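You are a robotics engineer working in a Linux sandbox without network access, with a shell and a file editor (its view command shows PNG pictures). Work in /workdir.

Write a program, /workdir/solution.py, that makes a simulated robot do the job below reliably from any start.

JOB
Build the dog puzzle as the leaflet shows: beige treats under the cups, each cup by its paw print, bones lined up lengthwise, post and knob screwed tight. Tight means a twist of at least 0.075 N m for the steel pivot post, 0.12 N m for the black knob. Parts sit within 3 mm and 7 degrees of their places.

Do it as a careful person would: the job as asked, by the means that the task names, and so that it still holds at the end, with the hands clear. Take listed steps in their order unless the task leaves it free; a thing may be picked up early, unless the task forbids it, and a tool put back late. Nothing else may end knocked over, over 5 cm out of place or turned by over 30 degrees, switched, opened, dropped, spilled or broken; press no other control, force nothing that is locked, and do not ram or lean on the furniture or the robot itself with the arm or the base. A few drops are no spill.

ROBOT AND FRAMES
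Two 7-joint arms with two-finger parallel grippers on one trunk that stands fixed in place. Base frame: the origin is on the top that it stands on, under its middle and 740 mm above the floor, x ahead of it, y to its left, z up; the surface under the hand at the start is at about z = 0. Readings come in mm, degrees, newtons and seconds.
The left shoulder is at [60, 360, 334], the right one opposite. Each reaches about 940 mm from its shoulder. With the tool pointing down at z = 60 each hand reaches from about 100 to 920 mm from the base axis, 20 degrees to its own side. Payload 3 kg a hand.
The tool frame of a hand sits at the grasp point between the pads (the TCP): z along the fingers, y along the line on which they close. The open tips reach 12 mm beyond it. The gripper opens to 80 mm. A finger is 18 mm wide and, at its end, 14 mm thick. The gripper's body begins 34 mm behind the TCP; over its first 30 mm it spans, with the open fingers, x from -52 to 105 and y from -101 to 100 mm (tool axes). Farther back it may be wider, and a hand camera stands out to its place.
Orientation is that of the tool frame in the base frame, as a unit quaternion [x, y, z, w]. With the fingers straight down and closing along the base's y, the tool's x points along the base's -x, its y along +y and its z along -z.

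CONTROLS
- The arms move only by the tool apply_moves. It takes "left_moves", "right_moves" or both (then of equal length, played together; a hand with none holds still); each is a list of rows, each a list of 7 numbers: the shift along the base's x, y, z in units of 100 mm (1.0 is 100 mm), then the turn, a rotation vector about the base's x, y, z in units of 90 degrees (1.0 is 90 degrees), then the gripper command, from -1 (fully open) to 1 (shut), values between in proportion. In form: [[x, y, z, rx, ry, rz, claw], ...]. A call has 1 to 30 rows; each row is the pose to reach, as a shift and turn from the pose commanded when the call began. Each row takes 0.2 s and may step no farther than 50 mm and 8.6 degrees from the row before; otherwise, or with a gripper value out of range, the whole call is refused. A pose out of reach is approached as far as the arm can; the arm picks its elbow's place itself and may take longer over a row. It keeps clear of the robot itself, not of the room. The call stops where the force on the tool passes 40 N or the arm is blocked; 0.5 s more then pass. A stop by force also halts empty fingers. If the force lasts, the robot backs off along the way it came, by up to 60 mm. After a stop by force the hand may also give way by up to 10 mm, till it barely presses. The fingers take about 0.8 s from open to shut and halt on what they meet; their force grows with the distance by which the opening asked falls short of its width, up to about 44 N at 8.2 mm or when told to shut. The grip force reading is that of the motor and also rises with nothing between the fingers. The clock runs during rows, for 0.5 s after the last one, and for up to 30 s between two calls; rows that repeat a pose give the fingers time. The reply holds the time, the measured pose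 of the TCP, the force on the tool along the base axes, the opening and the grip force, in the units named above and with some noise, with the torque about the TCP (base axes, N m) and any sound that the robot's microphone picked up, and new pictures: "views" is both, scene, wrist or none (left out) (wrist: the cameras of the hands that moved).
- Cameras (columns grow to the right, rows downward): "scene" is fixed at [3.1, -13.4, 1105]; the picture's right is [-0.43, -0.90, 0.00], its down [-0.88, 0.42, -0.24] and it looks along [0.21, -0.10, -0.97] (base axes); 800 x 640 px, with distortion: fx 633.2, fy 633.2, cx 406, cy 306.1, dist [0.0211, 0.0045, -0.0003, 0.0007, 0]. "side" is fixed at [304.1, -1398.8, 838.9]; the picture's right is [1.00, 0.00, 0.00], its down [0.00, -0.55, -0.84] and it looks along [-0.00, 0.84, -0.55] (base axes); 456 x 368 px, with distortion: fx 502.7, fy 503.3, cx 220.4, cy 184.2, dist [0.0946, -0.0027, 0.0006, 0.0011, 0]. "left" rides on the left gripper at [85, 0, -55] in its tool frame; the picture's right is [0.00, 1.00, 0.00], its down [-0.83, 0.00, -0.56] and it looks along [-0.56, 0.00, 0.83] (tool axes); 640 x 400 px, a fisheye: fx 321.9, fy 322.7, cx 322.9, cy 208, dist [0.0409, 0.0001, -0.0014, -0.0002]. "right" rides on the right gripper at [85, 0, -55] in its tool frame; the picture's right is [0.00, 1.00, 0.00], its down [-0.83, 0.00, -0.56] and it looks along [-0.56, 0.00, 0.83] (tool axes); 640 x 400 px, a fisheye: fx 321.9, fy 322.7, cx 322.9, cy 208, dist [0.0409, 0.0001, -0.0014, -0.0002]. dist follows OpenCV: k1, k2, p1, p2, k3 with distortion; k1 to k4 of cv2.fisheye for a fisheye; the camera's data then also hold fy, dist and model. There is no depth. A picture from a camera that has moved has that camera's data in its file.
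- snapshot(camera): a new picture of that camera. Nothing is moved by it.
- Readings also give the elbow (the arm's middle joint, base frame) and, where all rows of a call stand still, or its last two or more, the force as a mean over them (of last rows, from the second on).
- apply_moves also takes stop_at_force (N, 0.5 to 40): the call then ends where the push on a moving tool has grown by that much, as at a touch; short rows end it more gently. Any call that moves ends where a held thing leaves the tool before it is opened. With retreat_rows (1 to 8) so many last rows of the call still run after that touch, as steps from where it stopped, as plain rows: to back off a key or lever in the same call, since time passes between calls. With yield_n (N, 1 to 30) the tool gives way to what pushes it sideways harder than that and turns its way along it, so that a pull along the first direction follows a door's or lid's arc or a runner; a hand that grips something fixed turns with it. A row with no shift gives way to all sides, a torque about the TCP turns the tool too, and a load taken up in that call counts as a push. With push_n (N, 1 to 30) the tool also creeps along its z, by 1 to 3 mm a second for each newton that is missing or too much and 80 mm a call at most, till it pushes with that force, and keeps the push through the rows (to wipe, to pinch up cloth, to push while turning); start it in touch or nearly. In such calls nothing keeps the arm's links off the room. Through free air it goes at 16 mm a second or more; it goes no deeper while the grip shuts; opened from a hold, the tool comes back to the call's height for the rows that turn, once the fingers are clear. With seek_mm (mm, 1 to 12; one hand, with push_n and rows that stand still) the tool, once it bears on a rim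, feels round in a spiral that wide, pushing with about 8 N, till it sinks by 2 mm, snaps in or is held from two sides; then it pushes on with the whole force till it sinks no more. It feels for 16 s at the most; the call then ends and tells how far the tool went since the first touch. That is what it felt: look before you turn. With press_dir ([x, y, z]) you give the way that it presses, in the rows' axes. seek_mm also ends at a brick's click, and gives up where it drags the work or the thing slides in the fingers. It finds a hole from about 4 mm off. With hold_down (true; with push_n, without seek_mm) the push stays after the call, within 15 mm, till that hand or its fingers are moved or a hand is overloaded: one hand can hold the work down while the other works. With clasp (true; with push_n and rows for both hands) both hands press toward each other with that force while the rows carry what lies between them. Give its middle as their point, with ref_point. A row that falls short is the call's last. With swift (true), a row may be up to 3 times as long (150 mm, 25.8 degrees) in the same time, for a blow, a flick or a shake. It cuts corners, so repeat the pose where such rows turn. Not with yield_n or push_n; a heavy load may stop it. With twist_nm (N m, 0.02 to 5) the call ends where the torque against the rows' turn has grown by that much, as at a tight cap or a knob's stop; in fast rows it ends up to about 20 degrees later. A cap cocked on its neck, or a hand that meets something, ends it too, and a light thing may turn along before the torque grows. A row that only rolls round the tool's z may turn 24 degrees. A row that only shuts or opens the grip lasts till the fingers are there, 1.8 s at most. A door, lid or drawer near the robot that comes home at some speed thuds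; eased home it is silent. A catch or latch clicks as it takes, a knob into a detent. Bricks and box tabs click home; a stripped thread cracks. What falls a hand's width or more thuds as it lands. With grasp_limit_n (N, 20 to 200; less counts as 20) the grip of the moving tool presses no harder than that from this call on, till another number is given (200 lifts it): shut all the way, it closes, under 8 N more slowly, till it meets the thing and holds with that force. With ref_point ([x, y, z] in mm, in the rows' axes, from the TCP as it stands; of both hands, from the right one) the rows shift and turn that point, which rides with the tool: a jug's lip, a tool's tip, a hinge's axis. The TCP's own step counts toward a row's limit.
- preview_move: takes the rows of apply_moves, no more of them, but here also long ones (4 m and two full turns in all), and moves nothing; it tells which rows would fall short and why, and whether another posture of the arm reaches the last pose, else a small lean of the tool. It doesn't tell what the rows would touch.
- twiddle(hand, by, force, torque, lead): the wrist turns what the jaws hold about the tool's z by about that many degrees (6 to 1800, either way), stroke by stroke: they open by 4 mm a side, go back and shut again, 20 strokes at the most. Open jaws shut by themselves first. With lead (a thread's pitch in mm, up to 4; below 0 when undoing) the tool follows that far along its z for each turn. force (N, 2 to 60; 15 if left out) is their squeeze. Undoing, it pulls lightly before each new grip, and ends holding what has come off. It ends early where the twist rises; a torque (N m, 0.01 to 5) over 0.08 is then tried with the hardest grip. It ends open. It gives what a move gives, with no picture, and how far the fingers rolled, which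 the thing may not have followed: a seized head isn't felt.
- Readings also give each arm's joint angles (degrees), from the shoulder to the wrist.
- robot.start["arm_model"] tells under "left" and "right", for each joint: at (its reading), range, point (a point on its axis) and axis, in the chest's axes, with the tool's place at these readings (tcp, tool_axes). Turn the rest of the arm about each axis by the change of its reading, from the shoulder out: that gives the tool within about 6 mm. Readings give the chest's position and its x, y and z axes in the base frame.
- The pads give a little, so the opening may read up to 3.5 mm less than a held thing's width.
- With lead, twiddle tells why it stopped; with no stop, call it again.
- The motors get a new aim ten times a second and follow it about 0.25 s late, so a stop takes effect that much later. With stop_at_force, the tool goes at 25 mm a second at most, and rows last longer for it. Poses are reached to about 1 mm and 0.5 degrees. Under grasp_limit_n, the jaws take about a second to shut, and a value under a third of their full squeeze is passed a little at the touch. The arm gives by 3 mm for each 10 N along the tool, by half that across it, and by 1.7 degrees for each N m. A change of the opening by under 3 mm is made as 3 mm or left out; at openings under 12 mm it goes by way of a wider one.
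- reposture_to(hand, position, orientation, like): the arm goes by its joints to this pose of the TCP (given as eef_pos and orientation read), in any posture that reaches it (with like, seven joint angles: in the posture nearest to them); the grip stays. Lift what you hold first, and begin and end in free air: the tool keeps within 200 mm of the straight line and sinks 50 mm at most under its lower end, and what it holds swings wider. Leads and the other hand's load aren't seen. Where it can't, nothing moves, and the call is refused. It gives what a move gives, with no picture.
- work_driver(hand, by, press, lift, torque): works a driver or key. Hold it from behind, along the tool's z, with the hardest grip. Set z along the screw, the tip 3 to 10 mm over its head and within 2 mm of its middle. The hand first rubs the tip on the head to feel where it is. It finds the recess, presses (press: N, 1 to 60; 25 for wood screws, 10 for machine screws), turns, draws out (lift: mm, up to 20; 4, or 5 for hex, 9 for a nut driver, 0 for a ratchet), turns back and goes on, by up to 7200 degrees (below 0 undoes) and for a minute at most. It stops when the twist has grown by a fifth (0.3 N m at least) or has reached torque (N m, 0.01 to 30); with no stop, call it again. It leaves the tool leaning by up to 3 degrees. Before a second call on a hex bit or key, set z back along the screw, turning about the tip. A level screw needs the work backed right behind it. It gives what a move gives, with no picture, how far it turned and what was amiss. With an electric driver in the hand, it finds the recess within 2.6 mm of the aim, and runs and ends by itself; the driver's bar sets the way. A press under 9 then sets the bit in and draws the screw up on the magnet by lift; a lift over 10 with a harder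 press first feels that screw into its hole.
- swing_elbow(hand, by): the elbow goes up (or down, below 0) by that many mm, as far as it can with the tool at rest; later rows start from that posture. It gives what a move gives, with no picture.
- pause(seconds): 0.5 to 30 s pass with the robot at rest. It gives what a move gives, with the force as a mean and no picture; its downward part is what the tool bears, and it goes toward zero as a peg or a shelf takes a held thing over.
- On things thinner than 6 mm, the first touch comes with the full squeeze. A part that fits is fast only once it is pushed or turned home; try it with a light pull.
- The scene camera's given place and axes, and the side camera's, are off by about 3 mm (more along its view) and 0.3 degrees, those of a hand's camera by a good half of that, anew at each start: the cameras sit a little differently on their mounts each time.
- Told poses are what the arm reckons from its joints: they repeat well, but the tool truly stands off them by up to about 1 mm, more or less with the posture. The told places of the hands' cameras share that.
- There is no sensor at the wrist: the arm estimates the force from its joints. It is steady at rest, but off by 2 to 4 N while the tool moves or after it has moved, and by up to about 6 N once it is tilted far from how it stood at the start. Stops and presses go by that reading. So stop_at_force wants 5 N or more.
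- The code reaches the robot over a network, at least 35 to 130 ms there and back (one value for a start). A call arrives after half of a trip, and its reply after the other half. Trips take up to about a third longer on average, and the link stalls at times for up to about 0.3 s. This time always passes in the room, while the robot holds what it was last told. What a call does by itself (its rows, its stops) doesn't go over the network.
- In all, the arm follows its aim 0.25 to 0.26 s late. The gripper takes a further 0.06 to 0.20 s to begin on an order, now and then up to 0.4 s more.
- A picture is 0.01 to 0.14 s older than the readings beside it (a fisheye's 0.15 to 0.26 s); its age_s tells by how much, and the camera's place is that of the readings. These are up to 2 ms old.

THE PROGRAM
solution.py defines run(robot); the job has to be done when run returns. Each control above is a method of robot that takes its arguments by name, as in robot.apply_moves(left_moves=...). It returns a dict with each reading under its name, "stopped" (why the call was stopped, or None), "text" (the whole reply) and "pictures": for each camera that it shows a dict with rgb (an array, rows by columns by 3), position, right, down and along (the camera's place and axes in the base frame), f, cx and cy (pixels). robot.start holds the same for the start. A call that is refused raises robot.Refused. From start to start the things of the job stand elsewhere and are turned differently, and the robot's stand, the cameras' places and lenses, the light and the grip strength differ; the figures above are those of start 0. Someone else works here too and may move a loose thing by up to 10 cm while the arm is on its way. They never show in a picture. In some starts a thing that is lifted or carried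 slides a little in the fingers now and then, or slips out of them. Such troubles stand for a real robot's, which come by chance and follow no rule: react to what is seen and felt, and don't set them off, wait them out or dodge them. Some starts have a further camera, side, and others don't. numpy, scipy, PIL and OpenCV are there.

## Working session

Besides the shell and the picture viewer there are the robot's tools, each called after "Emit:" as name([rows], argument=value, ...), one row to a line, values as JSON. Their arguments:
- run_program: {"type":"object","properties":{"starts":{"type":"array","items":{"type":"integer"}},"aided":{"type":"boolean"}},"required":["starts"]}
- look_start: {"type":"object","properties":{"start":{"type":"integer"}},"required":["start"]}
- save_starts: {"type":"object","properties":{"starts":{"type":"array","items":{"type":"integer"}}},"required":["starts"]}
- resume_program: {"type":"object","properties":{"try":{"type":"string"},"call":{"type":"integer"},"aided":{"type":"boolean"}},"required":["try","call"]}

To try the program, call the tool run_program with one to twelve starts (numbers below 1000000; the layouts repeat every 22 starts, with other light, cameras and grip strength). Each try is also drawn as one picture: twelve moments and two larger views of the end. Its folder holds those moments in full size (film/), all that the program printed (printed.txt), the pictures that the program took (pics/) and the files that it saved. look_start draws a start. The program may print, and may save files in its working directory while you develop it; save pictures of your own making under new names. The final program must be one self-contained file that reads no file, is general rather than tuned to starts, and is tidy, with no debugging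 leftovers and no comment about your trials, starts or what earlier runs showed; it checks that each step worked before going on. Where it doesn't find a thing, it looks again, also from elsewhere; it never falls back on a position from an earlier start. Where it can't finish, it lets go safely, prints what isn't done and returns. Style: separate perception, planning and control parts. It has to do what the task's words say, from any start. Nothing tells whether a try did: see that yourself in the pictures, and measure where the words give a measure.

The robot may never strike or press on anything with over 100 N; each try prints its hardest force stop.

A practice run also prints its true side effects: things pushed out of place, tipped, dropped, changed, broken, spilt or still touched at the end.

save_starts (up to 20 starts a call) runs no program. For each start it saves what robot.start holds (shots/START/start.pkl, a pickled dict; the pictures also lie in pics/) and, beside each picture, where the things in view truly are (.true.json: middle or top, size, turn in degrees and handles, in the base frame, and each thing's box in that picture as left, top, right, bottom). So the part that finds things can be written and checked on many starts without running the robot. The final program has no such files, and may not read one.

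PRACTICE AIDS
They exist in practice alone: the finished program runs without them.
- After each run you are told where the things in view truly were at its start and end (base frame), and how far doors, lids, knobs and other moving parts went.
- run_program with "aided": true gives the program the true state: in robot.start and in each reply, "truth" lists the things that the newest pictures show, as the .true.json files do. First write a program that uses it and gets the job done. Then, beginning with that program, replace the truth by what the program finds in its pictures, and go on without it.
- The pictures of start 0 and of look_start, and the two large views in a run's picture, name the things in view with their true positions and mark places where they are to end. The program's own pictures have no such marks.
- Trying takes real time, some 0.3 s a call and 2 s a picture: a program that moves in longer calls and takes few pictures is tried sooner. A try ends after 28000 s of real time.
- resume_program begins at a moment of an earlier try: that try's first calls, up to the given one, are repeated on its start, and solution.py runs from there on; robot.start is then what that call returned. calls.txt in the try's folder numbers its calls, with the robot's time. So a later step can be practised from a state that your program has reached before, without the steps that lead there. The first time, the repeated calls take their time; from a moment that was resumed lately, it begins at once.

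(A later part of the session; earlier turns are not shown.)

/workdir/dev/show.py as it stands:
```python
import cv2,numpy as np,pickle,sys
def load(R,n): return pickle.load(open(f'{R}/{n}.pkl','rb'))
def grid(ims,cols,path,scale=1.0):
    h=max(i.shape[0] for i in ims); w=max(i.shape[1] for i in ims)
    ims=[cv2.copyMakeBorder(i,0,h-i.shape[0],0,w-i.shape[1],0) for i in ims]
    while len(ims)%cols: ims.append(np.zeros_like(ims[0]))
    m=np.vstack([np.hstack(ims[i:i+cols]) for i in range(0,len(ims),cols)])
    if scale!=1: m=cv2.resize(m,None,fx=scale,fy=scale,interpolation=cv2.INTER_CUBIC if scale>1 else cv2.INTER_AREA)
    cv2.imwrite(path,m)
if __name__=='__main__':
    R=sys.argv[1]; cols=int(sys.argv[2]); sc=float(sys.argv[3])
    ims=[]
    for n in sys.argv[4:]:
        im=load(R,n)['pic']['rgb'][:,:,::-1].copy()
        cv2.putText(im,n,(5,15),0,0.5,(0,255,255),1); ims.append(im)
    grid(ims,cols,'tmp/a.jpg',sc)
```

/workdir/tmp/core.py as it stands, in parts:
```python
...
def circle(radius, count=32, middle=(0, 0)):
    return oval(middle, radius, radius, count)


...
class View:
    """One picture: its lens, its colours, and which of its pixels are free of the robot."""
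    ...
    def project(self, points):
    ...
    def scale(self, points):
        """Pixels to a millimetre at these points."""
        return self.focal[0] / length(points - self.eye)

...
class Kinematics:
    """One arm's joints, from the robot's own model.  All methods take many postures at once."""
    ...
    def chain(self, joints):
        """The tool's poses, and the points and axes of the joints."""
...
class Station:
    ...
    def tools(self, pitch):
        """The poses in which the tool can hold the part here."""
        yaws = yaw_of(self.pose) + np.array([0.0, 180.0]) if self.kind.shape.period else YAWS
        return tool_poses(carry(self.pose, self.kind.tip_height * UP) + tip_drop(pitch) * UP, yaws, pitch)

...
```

View /workdir/tmp/a.jpg

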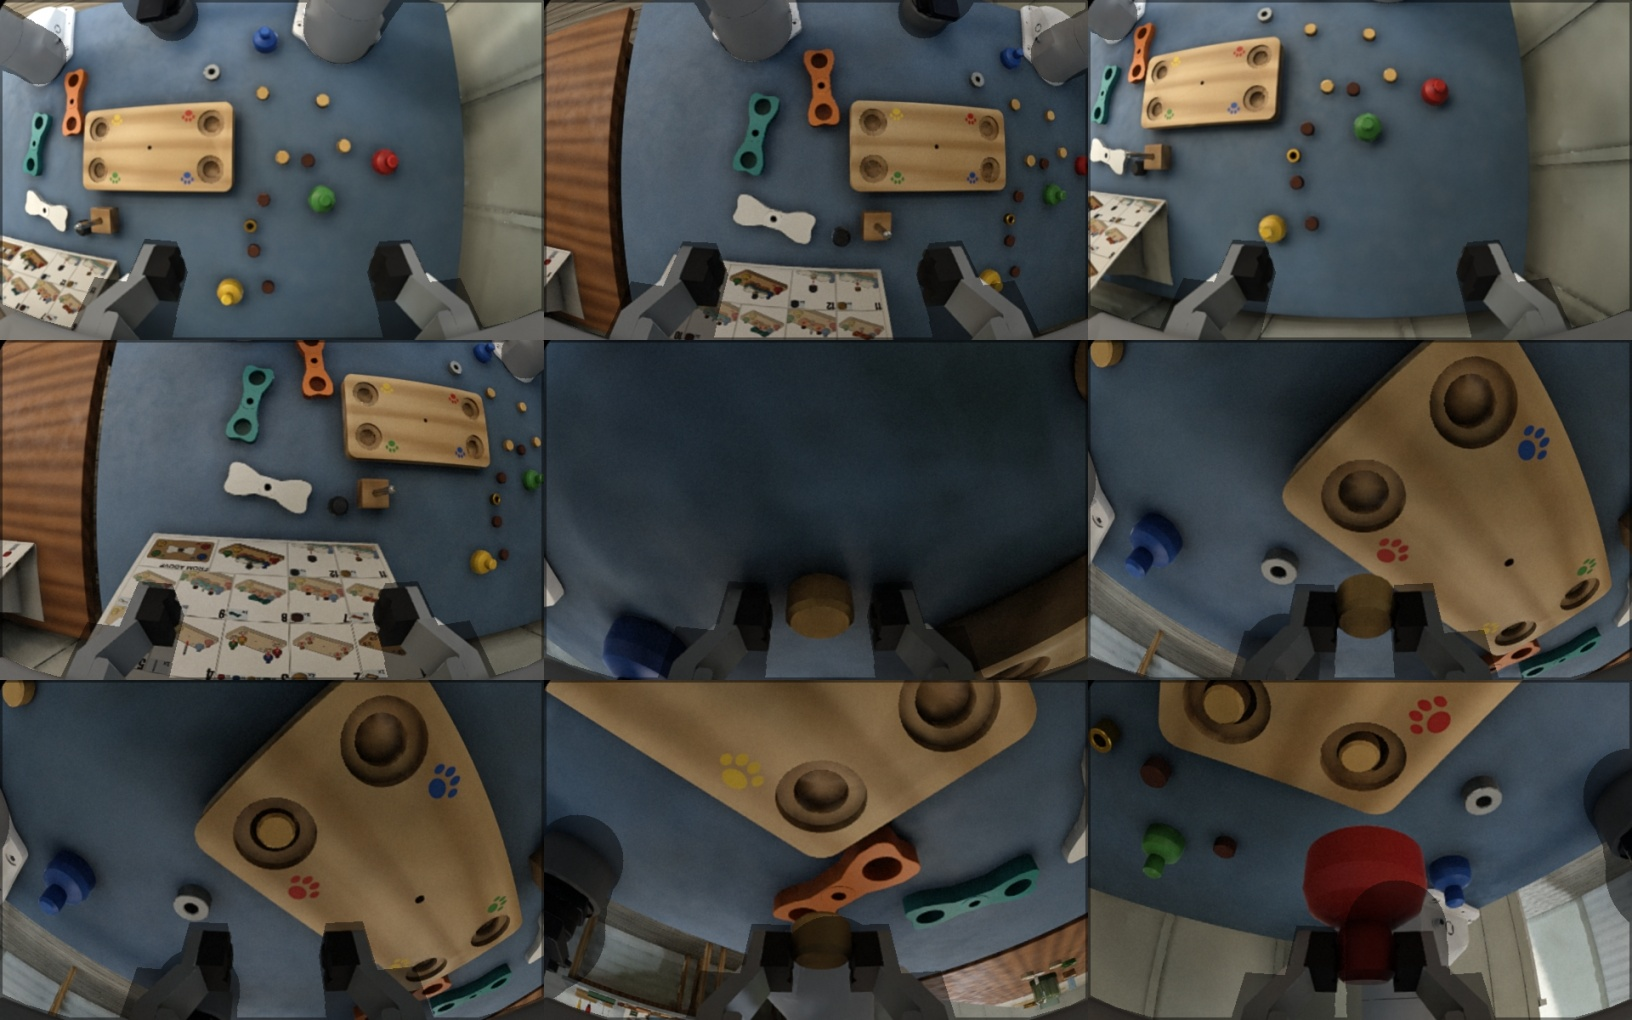

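```bash
cd /workdir && cat > tmp/r3.py <<'E'
import sys; sys.path.insert(0,'dev')
from replay import *
st=pickle.load(open('shots/0/start.pkl','rb'))
for s in('left','right'):
    m=st['arm_model'][s]; print(s,m['at'],m['range']); print(np.c_[m['point'],m['axis']], m['tcp'])
ims=[]
for S in (0,4,10):
  st=pickle.load(open(f'shots/{S}/start.pkl','rb'))
  for cam in('scene','side'):
    if cam not in st['pictures']: continue
    v=View(st['pictures'][cam]); k=2 if cam=='side' else 1.15
    im=cv2.resize(st['pictures'][cam]['rgb'][:,:,::-1],None,fx=k,fy=k,interpolation=cv2.INTER_CUBIC)
    for s in('left','right'):
        K=Kinematics(st,s); tools,p,a=K.chain(np.array([st[s+'_joint angles']],float)); p=p[0];a=a[0];t=tools[0]
        L=[(p[0]-75*a[1],57,(0,0,255)),(p[0]+75*a[1],57,(0,0,255)),(p[3]-56*a[3],57,(0,0,255)),(p[3]+56*a[3],57,(0,0,255)),(p[4]+75*a[5],52,(0,255,0)),(p[4]-75*a[5],52,(255,0,0)),(p[6]-90*t[:3,2],48,(0,255,255)),(p[6],48,(0,255,255)),(p[2],60,(255,0,255))]
        for c,r,col in L: cv2.circle(im,tuple((v.project(c)*k).astype(int).tolist()),int(r*v.scale(c)*k),col,1)
    ims.append(im)
grid(ims[:4],2,'tmp/a.jpg',.85)
E
python3 tmp/r3.py
```

```text
left [24.95, 19.63, 5.08, 90.93, -1.8, 69.52, 30.39] [[-164.0, 164.0], [-99.0, 99.0], [-164.0, 164.0], [6.0, 174.0], [-164.0, 164.0], [-33.0, 179.0], [-209.0, 119.0]]
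[[ 60.   360.     0.     0.     0.    -1.  ]
 [ 60.   360.     0.     0.42   0.91   0.  ]
 [156.3  315.2  297.7   -0.3    0.14  -0.94]
 [223.4  275.9  270.1    0.5    0.87  -0.03]
 [559.9   81.7  212.9   -0.81   0.47   0.35]
 [559.9   81.7  212.9    0.51   0.86  -0.  ]
 [635.8   37.2  105.9    0.     0.     1.  ]] [635.8, 37.2, 5.9]
right [-21.4, -26.31, -0.05, 141.89, -0.02, 64.44, -21.46] [[-164.0, 164.0], [-99.0, 99.0], [-164.0, 164.0], [6.0, 174.0], [-164.0, 164.0], [-33.0, 179.0], [-209.0, 119.0]]
[[  60.   -360.      0.      0.      0.      1.  ]
 [  60.   -360.      0.      0.36    0.93    0.  ]
 [ -70.4  -308.9   283.3    -0.41    0.16    0.9 ]
 [  -1.6  -336.    319.9     0.37    0.93    0.  ]
 [ 354.   -475.6   228.5     0.84   -0.33   -0.43]
 [ 354.   -475.6   228.5     0.37    0.93    0.  ]
 [ 435.9  -507.7   121.5    -0.      0.     -1.  ]] [435.9, -507.7, 21.5]
```

View /workdir/tmp/a.jpg

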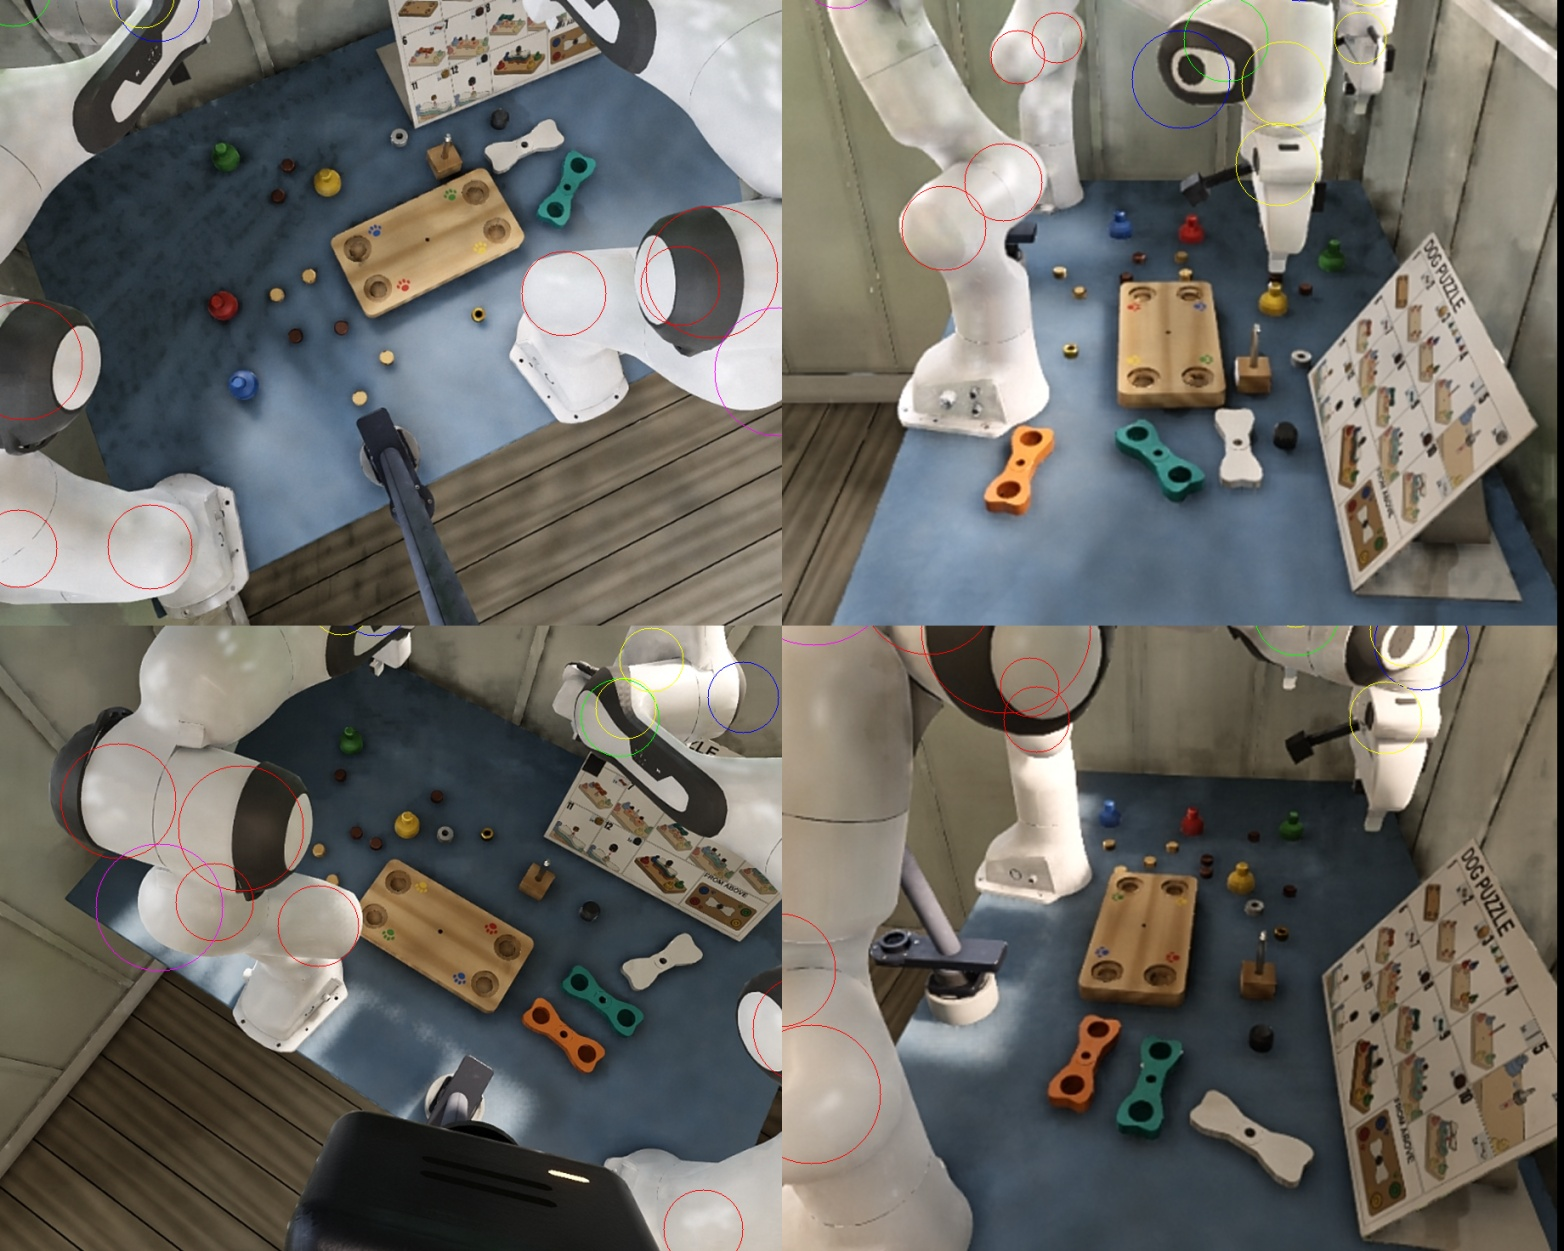

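```bash
cd /workdir && for s in 1 2 8 11; do echo == $s; cut -c1-200 runs/008_start$s/printed.txt | head -40; done; cat dev/e6.py
```

```text
== 1
beige do w15.0 f40.2
yellow h MOVED_B [479. -77.  26.] [419.0, -37.0, 26.0] w21.5 f40.3
green hi w21.5 f39.9 [0 t47.8 d[ 0.4  0.  -4.8] tilt2 w21.0 None None] [1 t51.4 d[ 0.6 -0.1  0.5] tilt2 w21.0 None None] [3 t56.0 d[-0.4  0.1 -3.2] tilt1 w20.5 None None] [4 t57.2 d[-0.7 -0.2  1.7] ti
brown do w17.8 f40.6
brown do w18.5 f39.7
brown do w18.0 f39.8 [1 t103.1 d[-0.5 -1.2 -3. ] tilt1 w17.0 None None]
brown do w18.5 f39.5 [3 t124.4 d[-0.7  1.2 -0.6] tilt1 w17.2 None None]
== 2
ts allow a turn about the tool's z of: [310.0, -50.0]
chest position: [-0.0, 0.1, 334.0]
chest axes: [[1.0, 0.0001, 0.0], [-0.0001, 1.0, 0.0], [0.0, 0.0, 1.0]]
stops so far: 1, the hardest at 40 N
stopped in row 10 (left hand): the held thing left the tool; the commanded pose is now the measured one
red hidi w21.4 f24.0 [1 t15.2 d[  9.   49.  -58.8] tilt1 w0.0 stopped in row 10 (left hand): the held thing left the tool; the commanded pose is now the measured one None]
beige do w21.8 f23.9
beige do w21.8 f24.4
yellow h w21.8 f24.7
green hi w21.8 f24.5
brown do w20.7 f24.3
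brown do w21.1 f23.7
== 8
beige do w21.9 f27.1 [3 t18.5 d[ 0.9  0.6 -1.2] tilt0 w21.9 None None] [4 t19.9 d[-0.9  0.2 -1.5] tilt0 w21.7 None None]
ght_joint angles: [-12.1, -31.8, -7.2, 154.5, -4.5, 57.1, -15.7]
right_elbow: [-36.9, -350.0, 646.0]
left joints allow a turn about the tool's z of: [290.0, -100.0]
chest position: [0.2, -0.1, 334.0]
chest axes: [[1.0, 0.0, 0.0], [0.0, 1.0, 0.0], [0.0, 0.0, 1.0]]
stops so far: 1, the hardest at 40 N
yellow h MOVED_B [ 427. -130.   26.] [472.0, -155.0, 26.0] MOVED_C [ 472. -155.   26.] [503.0, -172.0, 26.0] w0.0 f20.0 [0 t30.1 d[ -0.5  -0.4 -88. ] tilt0 w0.0 None None]
beige do w21.3 f27.2
green hi w21.9 f27.2
brown do w21.6 f26.8 [3 t83.5 d[ 0.   0.5 -1.6] tilt0 w21.5 None None]
brown do w21.8 f27.0
brown do w21.8 f27.0
== 11
yellow h w21.8 f31.2 [1 t16.2 d[ 0.   0.8 -1.3] tilt0 w21.8 None None]
beige do w18.5 f31.0
green hi w21.8 f31.0
brown do w18.1 f30.8
brown do w17.8 f31.4
brown do w18.5 f30.6
brown do w17.0 f30.8
def run(robot):
    d = Dev(robot)
    SH={'left':np.array([60,360.]),'right':np.array([60,-360.])}
    T0=robot.start['truth']
    prev={i:np.array(t['centre']) for i,t in enumerate(T0)}
    def near(name,p):
        c=[t for t in d.last['truth'] if t['name']==name]
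        return min(c,key=lambda t:np.linalg.norm(np.array(t['centre'])[:2]-p[:2])) if c else None
    d.go('left',(400,480,300),down(0)); d.go('right',(400,-480,300),down(0))
    b=[t for t in T0 if 'board' in t['name']][0]['centre']
    h='left' if b[1]<0 else 'right'
    n=0
    for t in T0:
        p=np.array(t['centre'])
        r=np.linalg.norm(p[:2]-SH[h])
        if not('cup' in t['name'] or 'dog treat' in t['name']) or not 340<r<760 or p[0]<200 or n>=7: continue
        n+=1
        d.go(h,(p[0],p[1],170),down(0),claw=-0.1)
        q=near(t['name'],p); out=[t['name'][:8]]
        if q is None: continue
        if np.linalg.norm(np.array(q['centre'])-p)>2: out.append(f"MOVED_A {p} {q['centre']}"); p=np.array(q['centre'])
        z=42 if 'cup' in t['name'] else 17
        d.go(h,(p[0],p[1],z+55),down(0)); q=near(t['name'],p)
        if np.linalg.norm(np.array(q['centre'])-p)>2: out.append(f"MOVED_B {p} {q['centre']}"); p=np.array(q['centre']); d.go(h,(p[0],p[1],z+55),down(0))
        d.go(h,(p[0],p[1],z),down(0),step=15); q=near(t['name'],p)
        if np.linalg.norm(np.array(q['centre'])-p)>2: out.append(f"MOVED_C {p} {q['centre']}")
        d.go(h,claw=1); q=near(t['name'],p); rel0=np.array(q['centre'])-d.pos(h); out.append(f"w{d.last[h+'_gripper_width']} f{d.last[h+'_finger_force']}")
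        for k,w in enumerate([(p[0],p[1],130),(b[0],b[1],130),(b[0],b[1],100),(p[0],p[1],130),(p[0],p[1],z+5)]):
            d.go(h,w,down(0),step=30); q=near(t['name'],d.pos(h)); rel=np.array(q['centre'])-d.pos(h)
            if d.last['stopped'] or np.linalg.norm(rel-rel0)>1.5 or q['tilt']>1:
                out.append(f"[{k} t{d.last['time_s']} d{np.round(rel-rel0,1)} tilt{q['tilt']} w{d.last[h+'_gripper_width']} {d.last['stopped']} {d.last.get('sound')}]"); rel0=rel
                if d.last[h+'_gripper_width']<10 or d.last['stopped']:
                    print(d.last['text'][-300:]); break
        d.go(h,claw=-0.1); d.go(h,d.pos(h)*[1,1,0]+[0,0,170],down(0))
        print(*out)
```

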